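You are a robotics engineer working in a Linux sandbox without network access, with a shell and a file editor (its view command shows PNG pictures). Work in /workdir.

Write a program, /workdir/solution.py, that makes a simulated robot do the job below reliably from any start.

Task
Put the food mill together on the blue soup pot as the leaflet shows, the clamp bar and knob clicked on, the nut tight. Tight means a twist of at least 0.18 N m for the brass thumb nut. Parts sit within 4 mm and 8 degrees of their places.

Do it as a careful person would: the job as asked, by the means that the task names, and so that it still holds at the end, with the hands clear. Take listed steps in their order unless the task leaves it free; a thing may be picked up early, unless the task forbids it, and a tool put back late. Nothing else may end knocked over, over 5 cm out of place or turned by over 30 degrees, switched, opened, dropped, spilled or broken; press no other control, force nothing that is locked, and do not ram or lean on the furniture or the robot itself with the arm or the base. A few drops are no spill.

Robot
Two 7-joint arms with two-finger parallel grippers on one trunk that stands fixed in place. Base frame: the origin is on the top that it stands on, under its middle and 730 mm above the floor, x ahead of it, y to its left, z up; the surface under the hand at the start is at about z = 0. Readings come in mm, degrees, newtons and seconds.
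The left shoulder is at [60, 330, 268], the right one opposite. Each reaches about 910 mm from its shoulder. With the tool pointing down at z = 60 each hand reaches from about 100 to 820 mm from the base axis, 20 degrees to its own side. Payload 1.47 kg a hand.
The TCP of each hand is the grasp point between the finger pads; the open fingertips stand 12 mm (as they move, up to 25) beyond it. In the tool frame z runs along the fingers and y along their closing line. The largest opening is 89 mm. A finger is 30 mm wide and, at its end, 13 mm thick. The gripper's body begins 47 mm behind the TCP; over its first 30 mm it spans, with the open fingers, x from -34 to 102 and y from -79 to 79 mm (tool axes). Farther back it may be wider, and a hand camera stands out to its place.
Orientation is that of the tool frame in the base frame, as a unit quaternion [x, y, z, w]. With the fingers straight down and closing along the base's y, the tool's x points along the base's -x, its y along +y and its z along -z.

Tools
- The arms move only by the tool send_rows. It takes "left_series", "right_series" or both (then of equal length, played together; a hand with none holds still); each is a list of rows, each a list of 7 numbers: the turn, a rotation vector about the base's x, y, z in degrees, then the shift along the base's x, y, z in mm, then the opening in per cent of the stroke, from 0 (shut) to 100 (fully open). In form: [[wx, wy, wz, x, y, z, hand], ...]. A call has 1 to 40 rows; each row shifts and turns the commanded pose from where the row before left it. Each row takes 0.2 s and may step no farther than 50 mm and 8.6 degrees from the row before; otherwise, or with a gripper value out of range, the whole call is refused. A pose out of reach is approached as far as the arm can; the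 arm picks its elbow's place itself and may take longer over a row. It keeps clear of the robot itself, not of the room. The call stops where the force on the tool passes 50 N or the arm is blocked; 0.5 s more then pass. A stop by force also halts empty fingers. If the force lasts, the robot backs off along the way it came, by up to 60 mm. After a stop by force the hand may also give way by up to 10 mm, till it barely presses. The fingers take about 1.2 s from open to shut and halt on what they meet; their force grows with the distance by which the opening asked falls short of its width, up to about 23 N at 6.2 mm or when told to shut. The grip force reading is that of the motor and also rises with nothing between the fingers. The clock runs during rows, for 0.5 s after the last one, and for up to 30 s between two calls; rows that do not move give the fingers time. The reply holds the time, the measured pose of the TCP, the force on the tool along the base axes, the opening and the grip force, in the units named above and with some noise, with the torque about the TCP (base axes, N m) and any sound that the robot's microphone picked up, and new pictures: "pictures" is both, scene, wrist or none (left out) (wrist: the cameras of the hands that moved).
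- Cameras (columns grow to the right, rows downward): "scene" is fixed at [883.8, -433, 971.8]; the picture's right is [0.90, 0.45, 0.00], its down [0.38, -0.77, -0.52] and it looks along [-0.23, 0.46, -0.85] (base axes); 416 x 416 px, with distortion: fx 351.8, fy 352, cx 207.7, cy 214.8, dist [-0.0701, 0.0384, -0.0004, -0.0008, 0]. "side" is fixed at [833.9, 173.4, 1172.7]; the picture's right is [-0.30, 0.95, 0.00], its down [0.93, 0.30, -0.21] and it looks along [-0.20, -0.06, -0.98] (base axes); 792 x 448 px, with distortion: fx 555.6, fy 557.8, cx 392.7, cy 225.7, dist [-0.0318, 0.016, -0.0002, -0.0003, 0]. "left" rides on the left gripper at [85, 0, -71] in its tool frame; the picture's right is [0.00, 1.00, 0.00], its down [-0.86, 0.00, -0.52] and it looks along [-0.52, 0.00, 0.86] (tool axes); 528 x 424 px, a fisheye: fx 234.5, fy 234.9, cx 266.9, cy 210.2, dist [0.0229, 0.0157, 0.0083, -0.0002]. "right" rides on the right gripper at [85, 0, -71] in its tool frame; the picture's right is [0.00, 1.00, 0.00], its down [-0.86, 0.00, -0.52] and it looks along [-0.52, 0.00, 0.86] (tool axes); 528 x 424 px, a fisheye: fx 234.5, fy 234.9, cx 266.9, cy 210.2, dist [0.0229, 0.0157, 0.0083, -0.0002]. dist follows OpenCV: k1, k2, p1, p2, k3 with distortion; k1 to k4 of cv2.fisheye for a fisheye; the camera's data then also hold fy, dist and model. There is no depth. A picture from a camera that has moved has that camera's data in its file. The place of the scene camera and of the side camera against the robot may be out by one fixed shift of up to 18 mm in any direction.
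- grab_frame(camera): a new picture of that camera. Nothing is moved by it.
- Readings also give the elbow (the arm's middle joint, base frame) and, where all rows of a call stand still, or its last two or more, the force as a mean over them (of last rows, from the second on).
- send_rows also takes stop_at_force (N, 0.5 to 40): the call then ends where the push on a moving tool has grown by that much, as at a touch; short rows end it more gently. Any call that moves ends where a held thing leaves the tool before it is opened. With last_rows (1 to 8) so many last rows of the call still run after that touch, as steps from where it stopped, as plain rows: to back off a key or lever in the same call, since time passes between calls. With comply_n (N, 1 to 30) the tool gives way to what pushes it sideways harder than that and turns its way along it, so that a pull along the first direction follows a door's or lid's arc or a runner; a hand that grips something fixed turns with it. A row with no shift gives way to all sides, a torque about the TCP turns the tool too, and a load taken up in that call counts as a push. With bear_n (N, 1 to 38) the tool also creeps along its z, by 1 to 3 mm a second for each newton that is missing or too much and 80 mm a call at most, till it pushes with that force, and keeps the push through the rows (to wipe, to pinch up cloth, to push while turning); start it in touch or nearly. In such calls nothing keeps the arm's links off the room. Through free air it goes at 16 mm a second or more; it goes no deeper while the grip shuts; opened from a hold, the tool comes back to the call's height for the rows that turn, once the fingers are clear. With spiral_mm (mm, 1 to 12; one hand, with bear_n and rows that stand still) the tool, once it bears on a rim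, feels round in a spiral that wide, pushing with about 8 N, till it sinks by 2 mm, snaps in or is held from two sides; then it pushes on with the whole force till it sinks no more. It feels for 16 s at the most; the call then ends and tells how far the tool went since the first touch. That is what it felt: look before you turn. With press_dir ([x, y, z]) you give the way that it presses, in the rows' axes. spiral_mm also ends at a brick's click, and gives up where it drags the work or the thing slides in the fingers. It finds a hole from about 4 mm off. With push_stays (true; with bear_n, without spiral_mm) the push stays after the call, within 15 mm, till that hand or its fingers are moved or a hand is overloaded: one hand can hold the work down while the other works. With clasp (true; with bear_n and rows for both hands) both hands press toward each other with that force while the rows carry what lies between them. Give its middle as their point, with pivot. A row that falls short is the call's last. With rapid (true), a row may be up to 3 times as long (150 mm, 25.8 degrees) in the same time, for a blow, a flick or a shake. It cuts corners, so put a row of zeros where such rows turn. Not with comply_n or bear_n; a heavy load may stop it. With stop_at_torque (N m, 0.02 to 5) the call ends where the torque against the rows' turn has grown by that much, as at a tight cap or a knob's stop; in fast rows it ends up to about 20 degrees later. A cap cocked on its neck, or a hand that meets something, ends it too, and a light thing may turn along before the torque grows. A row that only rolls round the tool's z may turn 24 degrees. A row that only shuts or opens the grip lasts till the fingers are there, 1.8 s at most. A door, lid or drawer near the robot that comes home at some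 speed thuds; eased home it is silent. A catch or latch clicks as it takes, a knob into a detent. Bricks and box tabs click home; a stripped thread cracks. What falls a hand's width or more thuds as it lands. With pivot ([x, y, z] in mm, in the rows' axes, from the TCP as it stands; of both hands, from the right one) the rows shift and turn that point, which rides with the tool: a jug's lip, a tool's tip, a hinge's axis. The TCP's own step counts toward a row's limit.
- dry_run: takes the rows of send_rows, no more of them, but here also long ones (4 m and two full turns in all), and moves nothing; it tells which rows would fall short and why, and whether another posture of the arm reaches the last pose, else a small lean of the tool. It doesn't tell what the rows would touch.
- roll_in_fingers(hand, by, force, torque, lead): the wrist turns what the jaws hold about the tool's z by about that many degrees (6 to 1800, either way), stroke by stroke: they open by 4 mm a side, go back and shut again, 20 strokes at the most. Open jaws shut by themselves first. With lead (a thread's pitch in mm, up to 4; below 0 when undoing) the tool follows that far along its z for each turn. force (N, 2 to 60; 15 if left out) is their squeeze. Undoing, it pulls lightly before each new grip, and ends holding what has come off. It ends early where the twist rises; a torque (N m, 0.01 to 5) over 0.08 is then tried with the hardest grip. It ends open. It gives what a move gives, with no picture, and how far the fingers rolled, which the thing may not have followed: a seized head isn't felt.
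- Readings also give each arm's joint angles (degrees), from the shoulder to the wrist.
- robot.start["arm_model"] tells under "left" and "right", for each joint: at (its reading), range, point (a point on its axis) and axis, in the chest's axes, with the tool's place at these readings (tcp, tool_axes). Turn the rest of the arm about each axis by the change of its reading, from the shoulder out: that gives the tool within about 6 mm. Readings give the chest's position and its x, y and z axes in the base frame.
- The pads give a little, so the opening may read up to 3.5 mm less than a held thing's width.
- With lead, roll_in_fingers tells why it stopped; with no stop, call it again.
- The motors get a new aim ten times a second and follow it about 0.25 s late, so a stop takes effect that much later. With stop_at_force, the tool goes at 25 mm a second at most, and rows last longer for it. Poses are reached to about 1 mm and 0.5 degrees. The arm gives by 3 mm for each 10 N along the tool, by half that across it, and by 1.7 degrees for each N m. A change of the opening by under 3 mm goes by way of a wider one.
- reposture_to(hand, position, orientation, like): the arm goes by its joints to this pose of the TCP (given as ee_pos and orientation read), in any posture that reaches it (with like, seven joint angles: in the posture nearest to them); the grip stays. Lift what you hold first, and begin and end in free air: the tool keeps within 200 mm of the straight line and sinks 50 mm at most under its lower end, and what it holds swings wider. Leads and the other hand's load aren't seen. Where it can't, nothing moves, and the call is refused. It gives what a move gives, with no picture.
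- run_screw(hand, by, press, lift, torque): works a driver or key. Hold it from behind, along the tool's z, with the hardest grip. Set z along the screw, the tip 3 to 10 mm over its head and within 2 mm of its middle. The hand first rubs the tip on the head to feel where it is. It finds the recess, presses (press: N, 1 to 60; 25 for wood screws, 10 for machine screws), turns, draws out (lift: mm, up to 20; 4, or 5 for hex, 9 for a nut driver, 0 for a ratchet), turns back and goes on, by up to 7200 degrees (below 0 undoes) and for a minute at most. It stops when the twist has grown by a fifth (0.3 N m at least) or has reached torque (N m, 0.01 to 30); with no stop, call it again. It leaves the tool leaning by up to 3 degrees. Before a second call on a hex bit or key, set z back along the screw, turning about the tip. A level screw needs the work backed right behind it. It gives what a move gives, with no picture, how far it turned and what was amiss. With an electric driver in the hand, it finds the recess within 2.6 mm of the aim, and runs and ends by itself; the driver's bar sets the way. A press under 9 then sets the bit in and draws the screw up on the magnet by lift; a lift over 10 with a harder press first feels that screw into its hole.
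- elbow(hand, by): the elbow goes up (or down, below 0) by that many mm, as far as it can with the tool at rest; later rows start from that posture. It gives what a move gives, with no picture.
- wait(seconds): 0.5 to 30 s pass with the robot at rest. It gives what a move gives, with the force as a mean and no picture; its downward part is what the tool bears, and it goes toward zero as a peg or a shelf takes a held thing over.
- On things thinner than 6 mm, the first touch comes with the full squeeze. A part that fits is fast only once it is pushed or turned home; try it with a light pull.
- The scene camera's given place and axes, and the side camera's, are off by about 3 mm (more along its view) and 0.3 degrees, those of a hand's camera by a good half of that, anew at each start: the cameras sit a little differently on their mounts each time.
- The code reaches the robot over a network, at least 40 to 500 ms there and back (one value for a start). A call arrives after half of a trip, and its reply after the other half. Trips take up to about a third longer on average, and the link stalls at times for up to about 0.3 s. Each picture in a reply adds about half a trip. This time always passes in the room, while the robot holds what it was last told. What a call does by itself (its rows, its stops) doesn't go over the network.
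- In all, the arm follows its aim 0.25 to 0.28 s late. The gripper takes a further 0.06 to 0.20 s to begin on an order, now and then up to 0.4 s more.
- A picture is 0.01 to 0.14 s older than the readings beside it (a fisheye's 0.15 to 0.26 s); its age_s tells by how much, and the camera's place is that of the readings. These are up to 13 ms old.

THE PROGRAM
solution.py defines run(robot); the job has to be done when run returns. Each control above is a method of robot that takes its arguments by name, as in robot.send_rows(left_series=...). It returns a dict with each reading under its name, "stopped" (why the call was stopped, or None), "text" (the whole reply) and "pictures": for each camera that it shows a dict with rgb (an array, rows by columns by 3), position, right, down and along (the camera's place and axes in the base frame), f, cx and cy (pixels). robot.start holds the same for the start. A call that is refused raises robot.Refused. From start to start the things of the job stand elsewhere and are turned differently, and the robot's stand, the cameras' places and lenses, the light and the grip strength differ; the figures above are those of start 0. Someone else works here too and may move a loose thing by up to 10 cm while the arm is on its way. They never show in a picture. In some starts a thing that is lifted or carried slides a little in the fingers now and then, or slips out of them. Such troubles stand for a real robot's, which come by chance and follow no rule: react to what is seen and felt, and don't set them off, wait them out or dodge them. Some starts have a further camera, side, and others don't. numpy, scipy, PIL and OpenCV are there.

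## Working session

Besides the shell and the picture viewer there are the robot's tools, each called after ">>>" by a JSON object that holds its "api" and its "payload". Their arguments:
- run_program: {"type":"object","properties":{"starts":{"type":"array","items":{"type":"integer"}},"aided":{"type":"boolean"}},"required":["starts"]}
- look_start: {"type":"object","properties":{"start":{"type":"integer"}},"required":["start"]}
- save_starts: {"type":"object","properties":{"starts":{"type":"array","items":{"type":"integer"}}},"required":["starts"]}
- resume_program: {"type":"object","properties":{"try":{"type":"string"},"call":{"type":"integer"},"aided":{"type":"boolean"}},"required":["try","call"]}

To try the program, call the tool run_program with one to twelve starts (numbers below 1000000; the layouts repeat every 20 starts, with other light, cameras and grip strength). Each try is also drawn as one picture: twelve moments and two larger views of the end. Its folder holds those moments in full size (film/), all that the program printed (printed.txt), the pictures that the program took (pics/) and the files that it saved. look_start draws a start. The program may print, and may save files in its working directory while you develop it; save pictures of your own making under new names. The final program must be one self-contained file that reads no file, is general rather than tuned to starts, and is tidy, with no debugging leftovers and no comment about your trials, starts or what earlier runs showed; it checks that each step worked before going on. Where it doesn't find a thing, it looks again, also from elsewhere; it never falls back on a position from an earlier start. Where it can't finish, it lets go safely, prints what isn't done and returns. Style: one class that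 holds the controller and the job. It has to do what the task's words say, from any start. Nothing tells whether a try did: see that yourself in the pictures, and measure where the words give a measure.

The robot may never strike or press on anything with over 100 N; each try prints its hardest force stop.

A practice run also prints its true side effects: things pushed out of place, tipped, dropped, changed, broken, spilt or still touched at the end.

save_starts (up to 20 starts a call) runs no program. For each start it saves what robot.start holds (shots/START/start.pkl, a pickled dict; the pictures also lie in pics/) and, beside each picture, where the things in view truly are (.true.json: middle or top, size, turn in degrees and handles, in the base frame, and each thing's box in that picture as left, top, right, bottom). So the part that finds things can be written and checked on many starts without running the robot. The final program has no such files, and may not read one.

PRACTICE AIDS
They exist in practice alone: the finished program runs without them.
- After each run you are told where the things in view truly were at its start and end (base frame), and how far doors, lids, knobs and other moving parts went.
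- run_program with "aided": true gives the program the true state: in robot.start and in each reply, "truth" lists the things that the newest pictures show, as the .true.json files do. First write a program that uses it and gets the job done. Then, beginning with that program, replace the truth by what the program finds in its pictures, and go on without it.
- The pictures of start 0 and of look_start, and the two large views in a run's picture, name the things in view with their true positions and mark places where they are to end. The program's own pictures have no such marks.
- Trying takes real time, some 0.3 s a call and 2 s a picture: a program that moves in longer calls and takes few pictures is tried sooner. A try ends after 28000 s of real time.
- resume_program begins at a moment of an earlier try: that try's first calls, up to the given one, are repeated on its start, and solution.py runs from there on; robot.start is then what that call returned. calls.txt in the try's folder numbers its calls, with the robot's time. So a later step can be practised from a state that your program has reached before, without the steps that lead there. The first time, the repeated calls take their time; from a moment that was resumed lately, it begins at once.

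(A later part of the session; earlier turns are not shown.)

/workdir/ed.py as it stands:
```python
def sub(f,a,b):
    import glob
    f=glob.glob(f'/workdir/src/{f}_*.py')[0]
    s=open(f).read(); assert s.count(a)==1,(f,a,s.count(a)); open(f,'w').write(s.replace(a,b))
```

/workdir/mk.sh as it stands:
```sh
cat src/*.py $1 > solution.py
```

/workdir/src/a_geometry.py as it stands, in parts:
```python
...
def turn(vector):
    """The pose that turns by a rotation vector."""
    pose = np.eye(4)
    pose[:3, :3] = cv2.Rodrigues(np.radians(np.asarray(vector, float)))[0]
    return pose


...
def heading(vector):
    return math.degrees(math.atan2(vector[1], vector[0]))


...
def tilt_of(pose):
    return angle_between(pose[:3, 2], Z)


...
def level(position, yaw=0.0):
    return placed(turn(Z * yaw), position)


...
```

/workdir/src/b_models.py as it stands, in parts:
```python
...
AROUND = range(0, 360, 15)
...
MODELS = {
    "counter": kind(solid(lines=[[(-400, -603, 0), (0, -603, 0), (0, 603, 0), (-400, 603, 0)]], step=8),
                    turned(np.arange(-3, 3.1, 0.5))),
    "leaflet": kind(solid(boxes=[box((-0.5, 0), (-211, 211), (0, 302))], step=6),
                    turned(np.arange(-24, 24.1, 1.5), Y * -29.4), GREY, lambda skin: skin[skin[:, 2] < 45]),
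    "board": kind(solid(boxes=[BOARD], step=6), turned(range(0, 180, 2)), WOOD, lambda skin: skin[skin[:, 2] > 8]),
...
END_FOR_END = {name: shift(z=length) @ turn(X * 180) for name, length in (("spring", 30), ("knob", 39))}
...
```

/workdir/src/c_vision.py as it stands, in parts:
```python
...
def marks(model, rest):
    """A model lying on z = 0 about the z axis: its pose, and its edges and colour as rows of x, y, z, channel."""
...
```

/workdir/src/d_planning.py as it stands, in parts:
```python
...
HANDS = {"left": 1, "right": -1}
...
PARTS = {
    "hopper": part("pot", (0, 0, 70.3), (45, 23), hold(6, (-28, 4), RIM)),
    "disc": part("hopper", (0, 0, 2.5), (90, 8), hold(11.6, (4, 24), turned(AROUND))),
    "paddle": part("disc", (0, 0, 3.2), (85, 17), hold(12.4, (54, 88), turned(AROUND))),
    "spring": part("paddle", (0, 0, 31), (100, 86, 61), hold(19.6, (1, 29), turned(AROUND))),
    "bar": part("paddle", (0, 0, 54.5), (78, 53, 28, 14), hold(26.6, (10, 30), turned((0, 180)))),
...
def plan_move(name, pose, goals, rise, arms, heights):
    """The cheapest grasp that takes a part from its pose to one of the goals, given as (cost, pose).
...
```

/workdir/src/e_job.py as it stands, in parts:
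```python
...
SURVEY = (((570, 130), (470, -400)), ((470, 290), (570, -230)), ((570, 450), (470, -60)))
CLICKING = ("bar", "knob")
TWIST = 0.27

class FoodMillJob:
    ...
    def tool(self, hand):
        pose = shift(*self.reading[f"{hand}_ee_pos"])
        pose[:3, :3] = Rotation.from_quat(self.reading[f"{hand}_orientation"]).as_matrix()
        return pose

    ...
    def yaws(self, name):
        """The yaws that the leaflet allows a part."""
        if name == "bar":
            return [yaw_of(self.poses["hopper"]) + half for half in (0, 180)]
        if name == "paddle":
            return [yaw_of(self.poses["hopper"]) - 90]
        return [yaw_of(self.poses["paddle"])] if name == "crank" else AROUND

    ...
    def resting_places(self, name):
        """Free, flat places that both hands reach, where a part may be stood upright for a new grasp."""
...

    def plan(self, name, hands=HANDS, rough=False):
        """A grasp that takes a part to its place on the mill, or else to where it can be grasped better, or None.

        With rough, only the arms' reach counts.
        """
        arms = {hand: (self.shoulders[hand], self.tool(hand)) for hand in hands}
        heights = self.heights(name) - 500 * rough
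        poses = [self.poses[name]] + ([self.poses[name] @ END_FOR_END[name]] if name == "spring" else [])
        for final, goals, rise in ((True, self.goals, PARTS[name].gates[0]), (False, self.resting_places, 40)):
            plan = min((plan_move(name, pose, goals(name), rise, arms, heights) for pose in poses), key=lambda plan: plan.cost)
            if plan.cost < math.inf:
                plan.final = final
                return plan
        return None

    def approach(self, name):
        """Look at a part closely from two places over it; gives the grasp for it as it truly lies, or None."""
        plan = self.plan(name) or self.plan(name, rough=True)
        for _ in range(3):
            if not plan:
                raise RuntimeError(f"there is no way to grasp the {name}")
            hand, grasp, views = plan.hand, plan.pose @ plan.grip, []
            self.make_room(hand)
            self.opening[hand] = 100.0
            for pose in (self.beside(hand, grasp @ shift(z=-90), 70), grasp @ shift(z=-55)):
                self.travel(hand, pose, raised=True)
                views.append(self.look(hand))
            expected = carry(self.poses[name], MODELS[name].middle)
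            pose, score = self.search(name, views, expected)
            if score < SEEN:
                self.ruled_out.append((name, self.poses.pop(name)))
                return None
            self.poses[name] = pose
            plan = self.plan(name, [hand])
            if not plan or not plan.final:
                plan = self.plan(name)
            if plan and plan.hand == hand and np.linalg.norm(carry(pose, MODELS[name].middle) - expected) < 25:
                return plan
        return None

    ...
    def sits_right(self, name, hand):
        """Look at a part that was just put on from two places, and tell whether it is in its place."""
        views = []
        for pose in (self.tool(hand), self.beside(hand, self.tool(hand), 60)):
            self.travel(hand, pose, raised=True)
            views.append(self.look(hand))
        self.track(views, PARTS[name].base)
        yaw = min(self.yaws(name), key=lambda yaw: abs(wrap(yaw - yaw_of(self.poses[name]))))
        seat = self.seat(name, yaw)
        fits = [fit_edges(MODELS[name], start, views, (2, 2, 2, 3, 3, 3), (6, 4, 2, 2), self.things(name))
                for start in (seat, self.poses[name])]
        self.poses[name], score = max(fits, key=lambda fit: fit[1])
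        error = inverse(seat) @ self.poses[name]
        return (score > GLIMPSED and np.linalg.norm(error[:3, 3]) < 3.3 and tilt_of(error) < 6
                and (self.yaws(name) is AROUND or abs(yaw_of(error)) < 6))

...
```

```bash
cd /workdir; python3 - <<'E'
from ed import sub
s=open('src/e_job.py').read()
i=s.index('    def plan(self'); j=s.index('    def approach(self')
s=s[:i]+'''    def best_move(self, name, pose, goals, rise, hands=HANDS, rough=False):
        arms = {hand: (self.shoulders[hand], self.tool(hand)) for hand in hands}
        heights = self.heights(name) - 500 * rough
        poses = [pose, pose @ END_FOR_END[name]] if name == "spring" else [pose]
        if name in ROUND:
            poses = [level(pose[:3, 3], heading(pose[:3, 2])) @ turn(Y * tilt_of(pose)) for pose in poses]
        return min((plan_move(name, pose, goals, rise, arms, heights) for pose in poses), key=lambda plan: plan.cost)

    def plan(self, name, hands=HANDS, rough=False):
        """A grasp that takes a part to its place on the mill, or else to where it can be grasped better, or None.

        With rough, only the arms' reach counts.
        """
        pose, goals, rise = self.poses[name], self.goals(name), PARTS[name].gates[0]
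        plan = self.best_move(name, pose, goals, rise, hands, rough)
        final = plan.cost < math.inf
        if not final and hands is HANDS:
            places = self.resting_places(name)
            plan = self.best_move(name, pose, places, 40, hands, rough)
            if plan.cost == math.inf:
                lying = marks(MODELS[name], pose)[0]
                turns = [(self.best_move(name, at @ lying, goals, rise).cost, at @ lying) for cost, at in places if cost == 0]
                plan = self.best_move(name, pose, turns, 40, hands, rough)
        plan.final = final
        return plan if plan.cost < math.inf else None

'''+s[j:]
open('src/e_job.py','w').write(s)
sub('e','''            plan = self.plan(name, [hand])
            if not plan or not plan.final:
                plan = self.plan(name)
''','''            plan = self.plan(name, [hand]) or self.plan(name)
''')
sub('e','CLICKING = ("bar", "knob")\n','ROUND, CLICKING = ("disc", "spring", "nut", "knob"), ("bar", "knob")\n')
sub('e','(self.yaws(name) is AROUND or abs','(name in ROUND or name == "hopper" or abs')
E
sh mk.sh debug.py; export OMP_NUM_THREADS=1; python3 t15.py 1 6 > /tmp/a.txt 2>&1 & python3 t15.py 13 18 > /tmp/b.txt 2>&1; wait; cat /tmp/a.txt /tmp/b.txt
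```

```text
1 hopper r 19 p18 w6 y-165 7.9s | disc l 6 p0 w11.6 | paddle l 4 p0 w12.4 | spring r 8 p10 w19.6 1.6s | bar l 6 p0 w26.6 | crank l 14 p0 w7.6 | nut r 14 p32 w26.6 | T 6.0 r | knob r 23 p66 w25.6 narrow 12
6 hopper l 23 p18 w6 y-60 7.6s | disc r 8 p0 w11.6 | paddle l 9 p10 w12.4 | spring r 9 p10 w19.6 3.6s | bar l 9 p10 w26.6 | crank r 13 p0 w7.6 | nut r 12 p10 w26.6 2.0s | T 8.3 r | knob r 18 p32 w25.6 narrow 16
13 hopper r 19 p18 w6 y15 7.6s | disc l 6 p0 w11.6 | paddle l 7 p10 w12.4 | spring r 16 p20 w19.6 2.5s | bar l 6 p0 w26.6 | crank l 11 p0 w22 | nut r 10 p0 w26.6 | T 6.0 l | knob r 5 p0 w25.6 13
18 hopper r 22 p18 w6 y180 7.2s | disc r 7 p0 w11.6 | paddle l 7 p10 w12.4 | spring NONE | bar l 9 p10 w26.6 | crank l 15 p10 w22 | nut r 10 p0 w26.6 | T 7.6 r | knob l 8 p10 w25.6 52
```

>>> {"api": "run_program", "payload": {"starts": [0,3,4,9], "aided": true}}

```text
start 0: the program ran to its end; ended at 778 s after 474 calls; force stops 0; side effects: mill crank is still touched; picture: runs/012_start0/film.png
truly, at the start (base frame, mm): enamel soup pot middle [458.0, 177.0, 45.0], turned -172.0 degrees; mill hopper middle [485.0, -150.0, 44.0], turned -90.0 degrees; sieve disc middle [481.0, 386.0, 22.0], turned 71.0 degrees; mill paddle middle [370.0, 564.0, 62.0], turned 105.0 degrees; coil spring middle [626.0, -343.0, 15.0], turned 176.0 degrees; crank arm middle [641.0, 536.0, 28.0], turned -97.0 degrees; clamp bar middle [633.0, 271.0, 20.0], turned 109.0 degrees; brass thumb nut middle [690.0, 133.0, 8.0], turned -134.0 degrees; crank knob middle [601.0, -241.0, 28.0], turned 142.0 degrees; beech board middle [530.0, -140.0, 5.0], turned 90.0 degrees; leaflet middle [221.0, 256.0, 133.0], turned 91.0 degrees; beech board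 middle [522.0, 462.0, 15.0], turned 86.0 degrees
truly, at the end (base frame, mm): enamel soup pot middle [458.0, 177.0, 45.0], turned -172.0 degrees; mill hopper middle [497.0, 178.0, 105.0], turned -3.0 degrees; sieve disc middle [458.0, 179.0, 87.0], turned 73.0 degrees; mill paddle middle [457.0, 180.0, 133.0], turned -92.0 degrees; coil spring middle [458.0, 179.0, 124.0], turned -139.0 degrees; crank arm middle [456.0, 149.0, 178.0], turned -92.0 degrees; clamp bar middle [457.0, 180.0, 147.0], turned -3.0 degrees; brass thumb nut middle [457.0, 180.0, 193.0], turned -134.0 degrees; crank knob middle [601.0, -241.0, 28.0], turned 142.0 degrees; leaflet middle [244.0, 266.0, 133.0], turned 86.0 degrees; beech board middle [530.0, -140.0, 5.0], turned 90.0 degrees; beech board middle [522.0, 462.0, 15.0], turned 86.0 degrees
gap 26.6
681s #423    ! heard: thud
681s #423    ! stopped in row 9 (left hand): the held thing left the tool; the commanded pose is now the measured one
705s #434 survey (0,)
705s #434 search knob 0.71 [ 601.5 -241.9    8.1] y-0.0 t1.5 [err [ 0.4 -0.5 -0.9] y142 t0]
705s #434 search nut 0.62 [691.6 126.9   0.4] y0.1 t6.0 [err [-1.1 -1.   0.2] y-139 t0]
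718s #439 search nut 0.81 [692.6 128.1  -0.2] y-0.0 t1.3 [err [ 0.5  0.2 -0.4] y-139 t0]
718s #439 APPROACH nut left final=True cost 8.5 w26.6 gap 42.6 grip [-5.   0.  26.4] pitch 0 goalyaw 165 j [13 40  6 85 -7 49  1]
728s #446     settle 4 [-0.6  0.6  3.1] -> [ 0.7  0.2 -0.7] [ 0.2  0.  -0.1]
732s #449   grip True moved(tool) [-0.4 -0.2  0.3] [-0.2 -0.9  1. ] 0.72 gap 28.0 [err [ 0.   0.1 -0.9] y-139 t0]
732s #449 pick_up True gap 28.0
740s #453   grip True moved(tool) [-0.  -0.1  0.1] [-0.   0.   0.4] 0.73 gap 28.0 [err [-0.2  0.2 -0.6] y-135 t0]
740s #453   track True [0.48, 0.52] pot [0.  0.2 0.2] paddle [-0.1 -0.2  0.3] [457.6 179.8  75.9] y-92.5 t0.2
747s #459     settle 4 [0.9 0.8 0.7] -> [-0.6 -0.7  0.9] [-0.2  0.1  0.1]
749s #460    ! stopped in row 6 (left hand): the force on the tool changed by as much as was asked; the commanded pose now lies on the row's line, as far along as the tool got
749s #460     guarded False left [ 0.2 -0.5  4. ] F [-0.3, -0.7, -0.4] part [458.1 179.8 184.8] y165.1 t0.4
749s #460 lower True [458.1 179.8 184.8] y165.1 t0.4 aim [457.7 180.2 184.9] y165.0 t0.2
758s #466   track True [0.52, 0.6] pot [0.2 0.1 0.1] paddle [-0.  -0.1  0.1] [457.6 179.8  75.9] y-92.6 t0.3
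758s #466 SITS nut True [0.69, 0.69] ('[457.3 179.6 184.9] y165.1 t1.2', 'off', array([-0.8, -0.1, -0. ]), '[err [ 0.1 -0.3 -0.3] y-134 t0]')
773s #469     guarded True left [-0.4  0.4 -2.1] F [0.3, -0.5, 0.1] None
777s #473     settle 4 [-0.4  0.4 -2.1] -> [-0.9 -0.3  0.1] [ 0.1 -0.1  0. ]
Traceback (most recent call last):
  File "solution.py", line 1421, in run
    _run(robot)
    ~~~~^^^^^^^
  File "solution.py", line 1355, in run
    FoodMillJob(robot).run()
    ~~~~~~~~~~~~~~~~~~~~~~^^
  File "solution.py", line 1349, in run
    self.tighten()
    ~~~~~~~~~~~~^^
  File "solution.py", line 1371, in g
    r = f(self, *a, **k); after(self, r, *a, **k); return r
  File "solution.py", line 1316, in tighten
    raise RuntimeError("the crank's pin isn't in the fingers")
RuntimeError: the crank's pin isn't in the fingers

778s #474 END ['pot', 'hopper', 'disc', 'paddle', 'spring', 'bar', 'crank', 'nut'] cpu 68

start 3: the program ran to its end; ended at 382 s after 166 calls; force stops 0; side effects: none; picture: runs/012_start3/film.png
truly, at the start (base frame, mm): enamel soup pot middle [482.0, -32.0, 45.0], turned -12.0 degrees; mill hopper middle [367.0, -386.0, 44.0], turned -156.0 degrees; sieve disc middle [432.0, 251.0, 22.0], turned -163.0 degrees; mill paddle middle [351.0, 466.0, 59.0], turned -133.0 degrees; coil spring middle [596.0, 23.0, 15.0], turned -171.0 degrees; crank arm middle [590.0, 176.0, 24.0], turned -82.0 degrees; clamp bar middle [644.0, 325.0, 20.0], turned -73.0 degrees; brass thumb nut middle [491.0, -202.0, 17.0], turned -33.0 degrees; crank knob middle [636.0, -377.0, 19.0], turned 21.0 degrees; leaflet middle [222.0, 70.0, 133.0], turned 91.0 degrees; beech board middle [480.0, 290.0, 15.0], turned 90.0 degrees; beech board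 middle [448.0, -323.0, 5.0], turned 90.0 degrees
truly, at the end (base frame, mm): enamel soup pot middle [482.0, -32.0, 45.0], turned -12.0 degrees; mill hopper middle [445.0, -41.0, 105.0], turned -166.0 degrees; sieve disc middle [486.0, -32.0, 87.0], turned -169.0 degrees; mill paddle middle [486.0, -31.0, 133.0], turned 104.0 degrees; coil spring middle [596.0, 23.0, 15.0], turned -171.0 degrees; crank arm middle [590.0, 176.0, 24.0], turned -82.0 degrees; clamp bar middle [644.0, 325.0, 20.0], turned -73.0 degrees; brass thumb nut middle [491.0, -202.0, 17.0], turned -33.0 degrees; crank knob middle [636.0, -377.0, 19.0], turned 21.0 degrees; beech board middle [480.0, 290.0, 15.0], turned 90.0 degrees; beech board middle [448.0, -323.0, 5.0], turned 90.0 degrees; leaflet middle [222.0, 70.0, 133.0], turned 91.0 degrees
2 -0.1] y-171 t0]
312s #132 APPROACH spring left final=True cost 7.4 w19.6 gap 35.6 grip [-2.4 -0.6 28.9] pitch 10 goalyaw -165 j [ 56  46 -42  80  36  70  36]
319s #135    ! stopped in row 6 (left hand): the force on the tool changed by as much as was asked; the commanded pose now lies on the row's line, as far along as the tool got
319s #135     guarded False left [ 2.1  1.1 21. ] F [-0.1, -0.5, 1.4] None
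322s #137 pick_up False gap 35.3
331s #141 search spring 0.51 [595.7  22.7  -1.9] y-0.1 t4.2 [err [-1.4 -0.7 -1.9] y-171 t0]
331s #141 APPROACH spring left final=True cost 7.6 w19.6 gap 35.6 grip [-2.7  0.  30.4] pitch 10 goalyaw -165 j [ 56  46 -41  81  36  69  35]
339s #145    ! stopped in row 6 (left hand): the force on the tool changed by as much as was asked; the commanded pose now lies on the row's line, as far along as the tool got
339s #145     guarded False left [ 3.1  0.6 21.9] F [0.9, 0.4, 1.0] None
342s #147 pick_up False gap 35.1
351s #151 search spring 0.50 [594.2  22.3  29.2] y-155.7 t175.9 [err [-0.7 -0.5 -0.8] y-171 t0]
351s #151 APPROACH spring left final=True cost 7.4 w19.6 gap 35.6 grip [-2.4  0.  28.9] pitch 10 goalyaw -165 j [ 54  46 -39  79  33  70  30]
358s #154    ! stopped in row 5 (left hand): the force on the tool changed by as much as was asked; the commanded pose now lies on the row's line, as far along as the tool got
358s #154     guarded False left [ 1.8  0.5 22.1] F [1.1, -0.1, 0.4] None
361s #156 pick_up False gap 35.2
370s #160 search spring 0.49 [593.6  22.   27.8] y-139.9 t176.6 [err [-1.5 -0.7 -2.1] y-171 t0]
370s #160 APPROACH spring left final=True cost 7.7 w19.6 gap 35.6 grip [-2.7  0.  30.4] pitch 10 goalyaw -165 j [ 52  46 -35  77  31  71  24]
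378s #164    ! stopped in row 5 (left hand): the force on the tool changed by as much as was asked; the commanded pose now lies on the row's line, as far along as the tool got
378s #164     guarded False left [ 2.7  1.3 21.5] F [-0.6, -0.5, 0.8] None
381s #166 pick_up False gap 35.9
Traceback (most recent call last):
  File "solution.py", line 1421, in run
    _run(robot)
    ~~~~^^^^^^^
  File "solution.py", line 1355, in run
    FoodMillJob(robot).run()
    ~~~~~~~~~~~~~~~~~~~~~~^^
  File "solution.py", line 1347, in run
    self.put_on(name)
    ~~~~~~~~~~~^^^^^^
  File "solution.py", line 1299, in put_on
    raise RuntimeError(f"the {name} won't go in its place")
RuntimeError: the spring won't go in its place

381s #166 END ['pot', 'hopper', 'disc', 'paddle'] cpu 81

start 4: the program ran to its end; ended at 189 s after 108 calls; force stops 0; side effects: pressed on wallx+ with the arm or base; picture: runs/012_start4/film.png
truly, at the start (base frame, mm): enamel soup pot middle [515.0, -76.0, 45.0], turned -61.0 degrees; mill hopper middle [485.0, -373.0, 44.0], turned -95.0 degrees; sieve disc middle [433.0, 126.0, 22.0], turned 2.0 degrees; mill paddle middle [584.0, 222.0, 65.0], turned 2.0 degrees; coil spring middle [669.0, -162.0, 15.0], turned 29.0 degrees; crank arm middle [649.0, 79.0, 21.0], turned -96.0 degrees; clamp bar middle [694.0, 244.0, 20.0], turned -80.0 degrees; brass thumb nut middle [694.0, -108.0, 8.0], turned -127.0 degrees; crank knob middle [718.0, -289.0, 19.0], turned 114.0 degrees; beech board middle [531.0, -367.0, 5.0], turned 85.0 degrees; leaflet middle [205.0, 33.0, 133.0], turned 104.0 degrees; beech board middle [535.0, 257.0, 15.0], turned 89.0 degrees
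truly, at the end (base frame, mm): enamel soup pot middle [515.0, -76.0, 45.0], turned -61.0 degrees; mill hopper middle [481.0, -99.0, 105.0], turned -146.0 degrees; sieve disc middle [514.0, -77.0, 87.0], turned 1.0 degrees; mill paddle middle [514.0, -77.0, 133.0], turned 117.0 degrees; coil spring middle [669.0, -162.0, 15.0], turned 29.0 degrees; crank arm middle [649.0, 79.0, 21.0], turned -96.0 degrees; clamp bar middle [694.0, 244.0, 20.0], turned -80.0 degrees; brass thumb nut middle [694.0, -108.0, 8.0], turned -127.0 degrees; crank knob middle [718.0, -289.0, 19.0], turned 114.0 degrees; beech board middle [531.0, -367.0, 5.0], turned 85.0 degrees; beech board middle [535.0, 257.0, 15.0], turned 89.0 degrees
  16  55 -87]
148s #83     settle 4 [-0.1  1.   3.5] -> [ 0.3  0.7 -0.4] [-0.1  0.1  0.3]
152s #86   grip True moved(tool) [ 0.2  0.1 -0.5] [-0.3  0.1  0.2] 0.24 gap 12.9 [err [0.2 1.  0.3] y2 t0]
152s #86 pick_up True gap 12.9
161s #90   grip True moved(tool) [ 0.2 -0.1 -0. ] [ 0.   0.  -0.3] 0.26 gap 12.9 [err [ 0.1 -0.6 -0.7] y117 t2]
161s #90   track True [0.31, 0.37] pot [-1.  -0.5  0.1] disc [ 0.8 -0.3  0.2] [514.7 -78.1  72.9] y150.2 t2.3
169s #97     settle 4 [ 0.2  0.3 -0.4] -> [ 1.5 -0.3 -0.1] [ 0.1  0.1 -0.2]
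172s #98    ! stopped in row 9 (left hand): the force on the tool changed by as much as was asked; the commanded pose now lies on the row's line, as far along as the tool got
172s #98     guarded False left [-0.7  0.2  4.2] F [-0.3, -0.5, -2.0] part [513.9 -77.7  76.3] y116.6 t2.2
172s #98 lower True [513.9 -77.7  76.3] y116.6 t2.2 aim [514.5 -78.1  76.1] y116.7 t2.3
180s #104   track True [0.3, 0.52] pot [-0.2 -0.1 -0.1] disc [-1.6  0.3  0.2] [513.1 -77.8  73.1] y149.5 t3.1
180s #104 SITS paddle True [0.58, 0.58] ('[513.4 -77.9  75.6] y117.0 t0.3', 'off', array([ 0.4, -0.2, -0.7]), '[err [-0.4 -0.6 -0. ] y117 t0]')
185s #105    ! the left forearm leant on something, up to 178 N
185s #105    ! stopped in row 13 (left hand): the arm was blocked (forearm on something outside); the commanded pose is now the measured one
188s #107    ! the left forearm leant on something, up to 83 N
188s #107    ! stopped in row 4 (left hand): the arm was blocked (forearm on something outside); the commanded pose is now the measured one
Traceback (most recent call last):
  File "solution.py", line 1421, in run
    _run(robot)
    ~~~~^^^^^^^
  File "solution.py", line 1355, in run
    FoodMillJob(robot).run()
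    ~~~~~~~~~~~~~~~~~~~~~~^^
  File "solution.py", line 1347, in run
    self.put_on(name)
    ~~~~~~~~~~~^^^^^^
  File "solution.py", line 1283, in put_on
    plan = self.approach(name)
  File "solution.py", line 1371, in g
    r = f(self, *a, **k); after(self, r, *a, **k); return r
  File "solution.py", line 1120, in approach
    self.make_room(hand)
    ~~~~~~~~~~~~~~^^^^^^
  File "solution.py", line 910, in make_room
    self.park(other)
    ~~~~~~~~~^^^^^^^
  File "solution.py", line 898, in park
    self.travel(hand, home)
    ~~~~~~~~~~~^^^^^^^^^^^^
  File "solution.py", line 890, in travel
    raise RuntimeError(f"the {hand} arm's way is blocked")
RuntimeError: the left arm's way is blocked

189s #108 END ['pot', 'hopper', 'disc', 'paddle'] cpu 38

start 9: the program ran to its end; ended at 942 s after 394 calls; force stops 0; side effects: mill knob is still touched; picture: runs/012_start9/film.png
truly, at the start (base frame, mm): enamel soup pot middle [592.0, 24.0, 45.0], turned 85.0 degrees; mill hopper middle [479.0, -233.0, 44.0], turned -85.0 degrees; sieve disc middle [521.0, 260.0, 22.0], turned 120.0 degrees; mill paddle middle [348.0, 402.0, 58.0], turned 16.0 degrees; coil spring middle [654.0, -326.0, 24.0], turned 133.0 degrees; crank arm middle [715.0, 309.0, 15.0], turned 76.0 degrees; clamp bar middle [525.0, 470.0, 25.0], turned 131.0 degrees; brass thumb nut middle [561.0, -408.0, 15.0], turned 164.0 degrees; crank knob middle [431.0, -22.0, 19.0], turned -90.0 degrees; leaflet middle [218.0, 64.0, 133.0], turned 83.0 degrees; beech board middle [518.0, 395.0, 15.0], turned 88.0 degrees; beech board middle [522.0, -256.0, 5.0], turned 97.0 degrees
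truly, at the end (base frame, mm): enamel soup pot middle [592.0, 24.0, 45.0], turned 85.0 degrees; mill hopper middle [640.0, 3.0, 147.0], turned -25.0 degrees; sieve disc middle [604.0, 19.0, 129.0], turned 104.0 degrees; mill paddle middle [603.0, 20.0, 176.0], turned -119.0 degrees; coil spring middle [604.0, 20.0, 166.0], turned 117.0 degrees; crank arm middle [589.0, -5.0, 223.0], turned -116.0 degrees; clamp bar middle [603.0, 21.0, 188.0], turned 155.0 degrees; brass thumb nut middle [601.0, 22.0, 230.0], turned -160.0 degrees; crank knob middle [575.0, -33.0, 232.0], turned -92.0 degrees; beech board middle [522.0, -256.0, 5.0], turned 97.0 degrees; leaflet middle [218.0, 64.0, 133.0], turned 83.0 degrees
.3 t2.0
885s #363     settle 4 [0.5 0.4 0.6] -> [ 0.   0.7 -0.2] [-0.2 -0.   0.4]
888s #364    ! heard: snap
888s #364    ! stopped in row 13 (left hand): the force on the tool changed by as much as was asked; the commanded pose now lies on the row's line, as far along as the tool got
888s #364     guarded False left [-0.1 -1.4  6.7] F [-1.3, -1.6, -1.0] part [575.6 -33.3 168.4] y-45.2 t2.0
888s #364 lower True [575.6 -33.3 168.4] y-45.2 t2.0 aim [575.7 -32.1 165.6] y-45.0 t2.0
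888s #364 click True [575.6 -33.3 168.4] y-45.2 t2.0
898s #370   track True [0.4, 0.34] pot [ 0.3  0.1 -0.3] crank [ 0.3  0.1 -0.3] [595.4  27.  163.8] y-108.1 t2.0
898s #370 SITS knob False [0.75, 0.76] ('[576.7 -33.4 169.3] y-45.2 t0.4', 'off', array([ 0.7, -1.3,  4. ]), '[err [-0.3  0.4 -0.7] y-84 t0]')
905s #374 search knob 0.77 [576.8 -33.9 169.6] y-45.2 t0.3 [err [-0.2  0.  -0.4] y-84 t0]
905s #374 APPROACH knob left final=True cost 4.6 w25.6 gap 41.6 grip [ 0.   0.  29.5] pitch 0 goalyaw -105 j [26 34 15 66 -9 81 -2]
919s #382   grip True moved(tool) [0.9 1.2 1.1] [-2.8  2.7  0.4] 0.41 gap 26.3 [err [ 0.5  0.8 -0.3] y-84 t5]
919s #382 pick_up True gap 26.3
926s #386   grip True moved(tool) [1.  0.8 0.2] [-2.2  3.2  0.3] 0.37 gap 26.8 [err [ 0.2  0.3 -1. ] y-90 t3]
926s #386   track False [0.13, 0.14] pot [0. 0. 0.] crank [0. 0. 0.] [595.4  27.  163.8] y-108.1 t2.0
933s #390   grip True moved(tool) [1.  0.5 0.3] [-1.4  3.6  0.1] 0.41 gap 27.5 [err [ 0.1  0.3 -0.9] y-91 t4]
933s #390   track False [0.08, 0.11] pot [0. 0. 0.] crank [0. 0. 0.] [595.4  27.  163.8] y-108.1 t2.0
941s #394   grip True moved(tool) [1.  0.3 0.1] [-1.   3.7 -0.1] 0.39 gap 27.5 [err [-0.5  0.2 -0.3] y-92 t3]
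941s #394   track False [0.13, 0.14] pot [0. 0. 0.] crank [0. 0. 0.] [595.4  27.  163.8] y-108.1 t2.0
Traceback (most recent call last):
  File "solution.py", line 1421, in run
    _run(robot)
    ~~~~^^^^^^^
  File "solution.py", line 1355, in run
    FoodMillJob(robot).run()
    ~~~~~~~~~~~~~~~~~~~~~~^^
  File "solution.py", line 1347, in run
    self.put_on(name)
    ~~~~~~~~~~~^^^^^^
  File "solution.py", line 1288, in put_on
    elif self.fit_on():
         ~~~~~~~~~~~^^
  File "solution.py", line 1244, in fit_on
    stations = self.aim()
  File "solution.py", line 1232, in aim
    raise RuntimeError(f"the place for the {load.name} can't be made out")
RuntimeError: the place for the knob can't be made out

941s #394 END ['pot', 'hopper', 'disc', 'paddle', 'spring', 'bar', 'crank', 'nut'] cpu 71
```

```bash
cd /workdir; cat > lg.sh <<'E'
#!/bin/sh
sed -e 's/; the commanded pose.*//; s/the force on the tool changed by as much as was asked/F/; s/array//g' runs/$1/printed.txt | grep -v "! stopped in row.*: F" | cut -c1-${2:-190}
E
chmod +x lg.sh; ./lg.sh 012_start0 | head -130
```

```text
12s #7 survey (0,)
52s #13 search hopper 0.51 [ 484.8 -109.5    9.5] y-90.0 t0.4 [err [-0.3 -0.5  0.6] y-90 t0]
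52s #13 APPROACH hopper right final=True cost 17.9 w6 gap 22 grip [-69.7 -40.3  60.5] pitch 18 goalyaw 0 j [ 84  17 -41 119  -7  52  19]
63s #18     settle 3 [ 1.6  0.4 -1. ] -> [ 0.2  0.2 -0.2] [-0.2  0.   0.2]
69s #23     settle 4 [-1.2  1.5  2.1] -> [-0.  -0.2 -0.1] [-0.2 -0.1  0.2]
73s #26   grip True moved(tool) [-1.7 -3.4  7.6] [ 0.8 -0.5  1. ] 0.24 gap 4.1 [err [-1.5 -3.3 -1. ] y-90 t6]
73s #26 pick_up True gap 4.1
82s #30   grip True moved(tool) [ 3.1 -1.   0.9] [ 0.6  1.8 -0.6] 0.25 gap 3.9 [err [ 2.3  0.6 -1.7] y0 t4]
82s #30   track True [0.77, 0.77] pot [ 1.5 -0.4 -0.1] pot [ 1.5 -0.4 -0.1] [458.1 177.2  -0.1] y-0.0 t0.0
85s #32     guarded True left [-1.7 -0.9  0.4] F [0.0, -0.4, -4.5] part [456.2 176.3  93.4] y0.0 t0.2
89s #36     settle 4 [-1.7 -0.9  0.4] -> [ 0.1 -0.6  0.4] [-0.   0.1  0.1]
92s #37     guarded False left [-0.2 -0.2  4.6] F [0.6, 0.8, -2.2] part [457.9 177.1  70.9] y0.1 t0.1
92s #37 lower True [457.9 177.1  70.9] y0.1 t0.1 aim [458.1 177.2  70.2] y0.0 t0.0
101s #43   track False [0.17, 0.11] pot [0. 0. 0.] pot [0. 0. 0.] [458.1 177.2  -0.1] y-0.0 t0.0
101s #43 SITS hopper True [0.57, 0.57] ('[456.7 178.3  70.7] y-2.7 t0.2', 'off', ([-1.3,  1. ,  0.5]), '[err [ 0.2 -0.6  1.3] y-3 t0]')
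112s #48 search disc 0.81 [481.2 386.2   8.4] y0.0 t0.7 [err [ 0.2  0.3 -0.7] y71 t0]
112s #48 APPROACH disc left final=True cost 5.5 w11.6 gap 27.6 grip [-0.  0. 29.] pitch 0 goalyaw 90 j [-18   2  10 137   0  41 -97]
123s #56     settle 4 [1.1 0.5 2.8] -> [ 0.3 -0.2 -0. ] [-0.2 -0.1 -0.1]
127s #59   grip True moved(tool) [ 0.9 -0.1  0.2] [-0.  -0.5 -0. ] 0.73 gap 11.7 [err [-0.4 -0.2 -1.2] y71 t0]
127s #59 pick_up True gap 11.7
135s #63   grip True moved(tool) [-0.8 -0.3  0.5] [ 0.2 -0.3 -0.1] 0.55 gap 11.7 [err [ 0.4  1.  -1.4] y73 t0]
135s #63   track True [0.5, 0.54] pot [-0.7  0.4 -0.1] hopper [-0.7  0.1 -0.2] [456.  178.4  70.5] y-2.9 t0.4
140s #65     guarded True left [ 1.2 -0.3  2.3] F [-0.8, 0.9, -1.7] part [457.3 178.3  83.3] y90.0 t0.1
144s #69     settle 4 [ 1.2 -0.3  2.3] -> [-0.3  0.3  0.3] [-0.2 -0.3  0. ]
146s #70     guarded False left [ 1.2 -0.4  4. ] F [-0.1, 0.1, 0.3] part [457.2 177.9  73. ] y90.0 t0.5
146s #70 lower True [457.2 177.9  73. ] y90.0 t0.5 aim [456.  178.4  73. ] y90.0 t0.4
155s #76   track True [0.41, 0.48] pot [ 0.1 -0.5 -0.2] hopper [-0.1 -0.7 -0.5] [455.9 177.7  70. ] y-2.6 t0.5
155s #76 SITS disc True [0.64, 0.64] ('[457.3 178.1  73.1] y90.0 t1.6', 'off', ([1.4, 0.4, 0.5]), '[err [ 0.3  1.5 -1.1] y73 t0]')
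167s #80 search paddle 0.69 [382.7 563.5   6.5] y105.7 t12.5 [err [0.3 0.4 0.5] y105 t12]
167s #80 APPROACH paddle left final=True cost 4.8 w12.4 gap 28.4 grip [ 0.   0.  77.5] pitch 0 goalyaw -93 j [-67 -16  26 151  25  38 105]
175s #86     settle 4 [-0.7 -0.5 -0.5] -> [ 1.1 -0.8 -0. ] [0.1 0.4 0.1]
177s #87     guarded True left [-2.  -0.6 -1. ] F [0.0, -0.2, 0.2] None
181s #91     settle 4 [-2.6 -0.6  1.9] -> [ 0.1  0.7 -0.5] [-0.3 -0.2  0. ]
185s #94   grip True moved(tool) [ 0.1 -0.3  0.2] [0.2 0.1 0.9] 0.69 gap 12.8 [err [ 0.7  0.  -0.2] y105 t12]
185s #94 pick_up True gap 12.8
199s #99   grip True moved(tool) [-0.4  0.2  4.8] [-0.3 -0.3  3.9] 0.25 gap 12.8 [err [0.2 0.2 0.8] y-96 t2]
199s #99   track True [0.4, 0.46] pot [-0.3  0.6  0.2] disc [-0.2 -0.8  0.1] [457.1 177.3  73.2] y90.0 t2.0
204s #101     guarded True left [ 1.1 -0.8 -1. ] F [-0.9, -0.6, -1.3] part [457.8 177.   92.4] y-93.0 t2.0
207s #105     settle 4 [ 1.1 -0.8 -1. ] -> [-0.4 -0.8  0.3] [-0.1 -0.2 -0.1]
210s #106     guarded False left [ 0.2 -0.5  4. ] F [-0.1, 0.5, -0.5] part [457.4 176.8  76.4] y-92.4 t2.1
210s #106 lower True [457.4 176.8  76.4] y-92.4 t2.1 aim [457.  177.4  76.4] y-92.8 t2.0
219s #112   track True [0.36, 0.57] pot [ 0.7 -0.6  0. ] disc [-0.7  0.9 -0.3] [456.4 178.2  72.9] y90.2 t1.6
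219s #112 SITS paddle True [0.55, 0.55] ('[456.3 177.4  75.8] y-91.9 t0.1', 'off', ([-0. , -0.8, -0.4]), '[err [0.3 0.5 0.1] y-92 t0]')
232s #117 search spring 0.46 [ 625.5 -344.6   27.9] y-92.9 t174.9 [err [ 0.5 -0.7 -2. ] y176 t0]
232s #117 APPROACH spring right final=True cost 7.1 w19.6 gap 35.6 grip [-0.  -0.  30.6] pitch 0 goalyaw -135 j [  36   39  -47  100   37   59 -120]
245s #125     settle 4 [-0.9  0.2  3.8] -> [-0.6  1.5 -0.1] [0.2 0.3 0.3]
248s #128   grip True moved(tool) [-3.3 -0.6 -0.1] [ 0.9 -9.9  0.2] 0.56 gap 19.7 [err [ 0.4 -1.6 -2.6] y-178 t2]
248s #128 pick_up True gap 19.7
259s #132   grip True moved(tool) [-0.5 -0.2  0.1] [ 0.2 -0.6  0.2] 0.60 gap 19.7 [err [-0.3 -0.9 -3.2] y-176 t5]
259s #132   track True [0.39, 0.66] pot [0.  0.2 0.1] paddle [0.2 0.1 0.2] [456.5 177.5  76. ] y-92.1 t0.1
266s #138     settle 4 [ 0.1 -0.4 -0.3] -> [-0.3  0.3  0.2] [-0.2 -0.1  0.2]
272s #143     settle 4 [-0.2 -0.6 -0.8] -> [ 0.4  0.2 -0.2] [ 0.1  0.  -0.2]
274s #144     guarded False left [ 0.8 -0.1 46.2] F [-1.4, -0.3, 0.0] part [457.4 177.4 161.2] y-135.1 t0.2
278s #148     settle 4 [ 0.7 -0.  -6.8] -> [-0.4 -0.1  0.4] [-0.3 -0.1  0.3]
279s #149     guarded False left [ 0.2 -0.1 46.1] F [0.2, -0.1, 1.0] part [456.8 177.3 161.1] y-134.9 t0.1
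283s #153     settle 4 [-0.9 -0.  -6.9] -> [-0.6 -0.4  0.3] [-0.2 -0.1  0.1]
285s #154     guarded False left [-0.2  0.  46.4] F [-0.2, -0.3, 0.7] part [457.4 177.4 161.4] y-134.9 t0.1
288s #158     settle 4 [ 1.7  0.1 -6.6] -> [0.2 0.1 0.5] [-0.2 -0.5 -0.1]
290s #159     guarded False left [-0.3 -0.3 46. ] F [0.6, -0.6, 0.3] part [455.5 177.  161. ] y-135.0 t0.4
294s #163     settle 4 [-1.9 -1.1 -7. ] -> [ 1.7 -0.  -0.7] [ 0.2 -0.2 -0. ]
296s #164     guarded False left [ 1.3  1.  46.5] F [-0.6, -0.2, 1.4] part [458.6 179.4 161.5] y-135.0 t0.2
299s #168     settle 4 [ 2.2  2.7 -6.5] -> [-0.8  0.5  0.1] [ 0.1 -0.3  0.2]
301s #169     guarded False left [ 1.   0.9 46. ] F [1.0, -1.6, 0.7] part [457.3 177.6 161. ] y-134.8 t0.2
305s #173     settle 4 [ 0.9 -0.8 -7. ] -> [-1.1 -0.2  0.7] [-0.2  0.2 -0.3]
307s #174     guarded False left [-1.2 -1.5 45.9] F [-0.6, -1.0, 0.3] part [454.8 176.7 160.9] y-135.3 t0.4
311s #178     settle 4 [-2.3  0.2 -7.1] -> [0.  0.4 0.4] [ 0.2 -0.2 -0.4]
314s #179     guarded False left [ 0.  -0.1 30.6] F [-0.1, -0.4, -0.2] part [457.2 176.5 145.6] y-135.4 t0.1
314s #179 lower False [457.2 176.5 145.6] y-135.4 t0.1 aim [456.6 177.5 119. ] y-135.0 t0.1
322s #184   grip True moved(tool) [-0.4 -0.1  0.6] [-0.3  0.1  0.1] 0.58 gap 19.3 [err [-0.  -0.7 -5.5] y-176 t6]
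322s #184   track True [0.37, 0.65] pot [-0.   0.5  0.1] paddle [0.5 0.7 0.1] [457.  178.2  76.1] y-93.1 t0.1
328s #190     settle 4 [0.5 1.2 0.7] -> [ 0.8 -0.2 -0.4] [0.1 0.1 0.1]
331s #191     guarded True left [-2.  -1.6  0.7] F [0.3, -0.3, 0.2] part [455.1 176.7 168.9] y-134.9 t0.3
334s #195     settle 4 [-2.  -1.6  0.7] -> [ 0.4  1.1 -0.5] [-0.1 -0.6  0.1]
336s #196     guarded False left [ 0.3  0.5 45.7] F [0.0, -0.7, 0.5] part [457.5 178.9 160.6] y-135.0 t0.3
340s #199     guarded False left [ 0.2  1.  45.9] F [0.1, -0.4, 1.1] part [457.2 179.2 160.8] y-134.8 t0.4
344s #203     settle 4 [-1.9  1.  -7.4] -> [-0.6 -0.4  0.9] [ 0.2 -0.2  0. ]
345s #204     guarded False left [-0.7 -0.2 45.9] F [0.6, -0.8, 0.3] part [458.4 178.1 160.8] y-135.0 t0.1
349s #208     settle 4 [ 3.2 -0.2 -7.4] -> [ 0.4 -0.3 -0.6] [-0.3 -0.4  0.1]
351s #209     guarded False left [ 1.7 -1.4 45.2] F [0.3, -0.2, -0.6] part [457.  176.6 160.1] y-134.9 t0.4
355s #213     settle 4 [-1.4 -3.1 -8.1] -> [-0.3 -0.3  1. ] [-0.1  0.4 -0.4]
357s #214     guarded False left [ 0.4  1.1 46.3] F [-0.6, -0.5, -0.6] part [458.4 181.  161.2] y-135.1 t0.4
361s #216     guarded False left [-0.5  0.1 24.9] F [0.7, -0.2, 0.6] part [455.7 176.8 139.8] y-135.1 t0.3
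366s #219     guarded False left [ 1.1 -1.5 45.5] F [-1.0, -0.6, 0.2] part [457.1 178.2 160.4] y-134.9 t0.4
370s #223     settle 4 [-1.   1.9 -7.8] -> [-0.3  1.1  0.9] [-0.4 -0.   0.1]
371s #224     guarded False left [ 0.3  0.1 45.4] F [0.7, 0.0, 0.2] part [458.4 176.7 160.3] y-134.9 t0.2
371s #224 lower False [458.4 176.7 160.3] y-134.9 t0.2 aim [457.1 178.2 118.9] y-135.0 t0.1
379s #229   grip True moved(tool) [-0.4 -0.1  0.2] [ 0.1 -0.5  0.1] 0.55 gap 19.3 [err [ 0.2 -1.2 -5.7] y-176 t6]
379s #229   track True [0.37, 0.65] pot [0.1 0.3 0.1] paddle [-0.   0.2  0.1] [457.  178.4  76.2] y-92.5 t0.1
385s #235     settle 4 [-0.   0.6 -1.1] -> [0.2 0.2 0.6] [ 0.2 -0.1 -0.1]
388s #236     guarded True left [-0.4  1.1 -1.1] F [0.2, -0.3, -0.3] part [456.6 179.5 167.1] y-135.0 t0.4
392s #240     settle 4 [-0.4  1.1 -1.1] -> [ 0.6  0.2 -0.4] [-0.2  0.4 -0. ]
394s #241     guarded False left [ 0.8 -0.2 45.4] F [-0.8, -1.3, 0.1] part [457.6 178.2 160.3] y-135.0 t0.5
398s #245     settle 4 [ 0.7 -0.2 -7.9] -> [ 0.1  0.5 -0. ] [ 0.1 -0.   0.5]
399s #246     guarded False left [ 0.9 -0.4 45.4] F [-0.5, -0.1, 0.9] part [458.  178.1 160.3] y-134.5 t0.1
403s #250     settle 4 [-0.6 -0.4 -7.9] -> [ 0.1 -0.3 -0.1] [0.  0.1 0.1]
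405s #251     guarded False left [-0.1  0.5 45.6] F [-0.1, -0.9, 1.2] part [458.3 179.  160.5] y-134.9 t0.2
409s #255     settle 4 [ 2.6  0.5 -7.7] -> [ 0.5 -0.  -0.1] [0.  0.1 0.1]
411s #256     guarded False left [ 1.   0.4 45.2] F [-0.9, 0.4, 0.4] part [456.6 178.8 160.1] y-134.8 t0.3
415s #260     settle 4 [-1.2 -0.8 -8.1] -> [-0.7  0.5 -1. ] [-0.1  0.1 -0.5]
417s #261     guarded False left [-0.4 -0.2 45.7] F [-0.4, -0.2, 0.0] part [457.3 179.4 160.6] y-135.3 t0.2
421s #265     settle 4 [ 0.9  2.2 -7.6] -> [0.3 0.3 0.6] [-0.1  0.2  0.1]
423s #266     guarded False left [-0.4  0.5 45. ] F [-0.4, -0.5, -0.6] part [455.9 177.7 159.9] y-134.9 t0.3
427s #270     settle 4 [-0.5 -1.9 -8.3] -> [-0.7  0.3 -0. ] [-0.3  0.3  0.1]
429s #271     guarded False left [-0.1  0.1 45.4] F [-0.5, -0.1, 0.1] part [456.3 179.7 160.3] y-134.9 t0.1
433s #275     settle 4 [-1.6  2.5 -7.9] -> [-0.1  0.4 -0.1] [-0.1 -0.2  0.3]
434s #276     guarded False left [ 0.7  0.4 45.5] F [0.7, 0.2, 1.1] part [458.5 177.6 160.4] y-134.9 t0.1
434s #276 lower False [458.5 177.6 160.4] y-134.9 t0.1 aim [457.1 178.4 118.8] y-135.0 t0.1
445s #279   grip True moved(tool) [-2.9  0.2 -2.9] [ 0.1 -8.8 -0.4] 0.58 gap 19.3 [err [ 0.1  1.3 -6.9] y-42 t5]
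446s #280     guarded False left [ 2.   3.3 44. ] F [-1.3, -1.1, 1.6] part [366.6  66.4  38.1] y-0.0 t10.7
449s #282 set down
465s #287 search spring 0.46 [369.8  28.7   6.4] y163.1 t84.8 [err [ 0.6 -1.7 -2.2] y-114 t90]
475s #291 search spring 0.43 [366.8  28.9   8.3] y154.4 t89.9 [err [-1.8  0.4 -1.7] y-114 t90]
475s #291 APPROACH spring left final=True cost 20.7 w19.6 gap 35.6 grip [-22.5   0.   25. ] pitch 66 goalyaw -60 j [13 28 30 98 -1 84 26]
488s #299     settle 4 [ 0.4 -1.5  2. ] -> [-0.4 -0.1  0.5] [ 0.1 -0.1  0.3]
492s #302   grip True moved(tool) [-0.2  0.2 -0.1] [-0.4 -0.   0. ] 0.62 gap 20.3 [err [-1.   0.7 -1.8] y-116 t90]
492s #302 pick_up True gap 20.3
500s #306   grip True moved(tool) [-0.7 -0.1  0.2] [ 0.4  0.2 -0.4] 0.59 gap 19.6 [err [ 1.3 -1.8 -2. ] y-129 t179]
500s #306   track True [0.67, 0.59] pot [ 2.5 -1.6  0.3] paddle [ 2.4 -0.6  0.2] [459.4 177.8  76.5] y-92.2 t0.5
503s #308     guarded True left [ 1.  -1.1 -0.6] F [-0.1, 0.1, -0.4] part [459.6 177.1 193. ] y-60.3 t0.7
506s #311     settle 3 [ 1.  -1.1 -0.6] -> [-0.   0.2  0.2] [-0.2 -0.2 -0.3]
512s #316     settle 4 [0.2 0.5 0.5] -> [0.2 0.9 0.6] [ 0.1 -0.   0.2]
516s #317 lower True [459.1 177.  129. ] y-59.9 t0.4 aim [459.1 178.1 133.5] y-60.0 t0.5
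526s #323   track True [0.37, 0.64] pot [-0.6  1.1  0.1] paddle [-0.6  0.6  0.2] [458.8 178.4  76.6] y-91.6 t0.2
526s #323 SITS spring True [0.61, 0.24] ('[459.  178.1 108.7] y-60.0 t1.5', 'off', ([ 0.3, -0.3,  1.1]), '[err [ 0.3 -1.1 -0.3] y-139 t180]')
536s #327 search bar 0.74 [633.  271.8   3.7] y109.0 t3.2 [err [ 0.5  0.  -1.2] y109 t3]
536s #327 APPROACH bar left final=True cost 6.1 w26.6 gap 42.6 grip [ 0.  -0.  33.4] pitch 0 goalyaw -3 j [ 37  34 -35 100  20  52 103]
548s #335   grip True moved(tool) [ 0.2  0.  -0.3] [0.1 0.2 0.1] 0.82 gap 26.2 [err [ 0.6 -0.2 -1.6] y109 t3]
548s #335 pick_up True gap 26.2
558s #339   grip True moved(tool) [0.2 0.3 4.4] [-0.8 -0.2 -0.1] 0.83 gap 26.2 [err [ 0.3 -0.2 -1.8] y-3 t1]
558s #339   track True [0.39, 0.58] pot [-0.8  1.  -0.4] paddle [-0.6  1.2 -0.5] [458.2 179.5  76.2] y-91.9 t0.2
```

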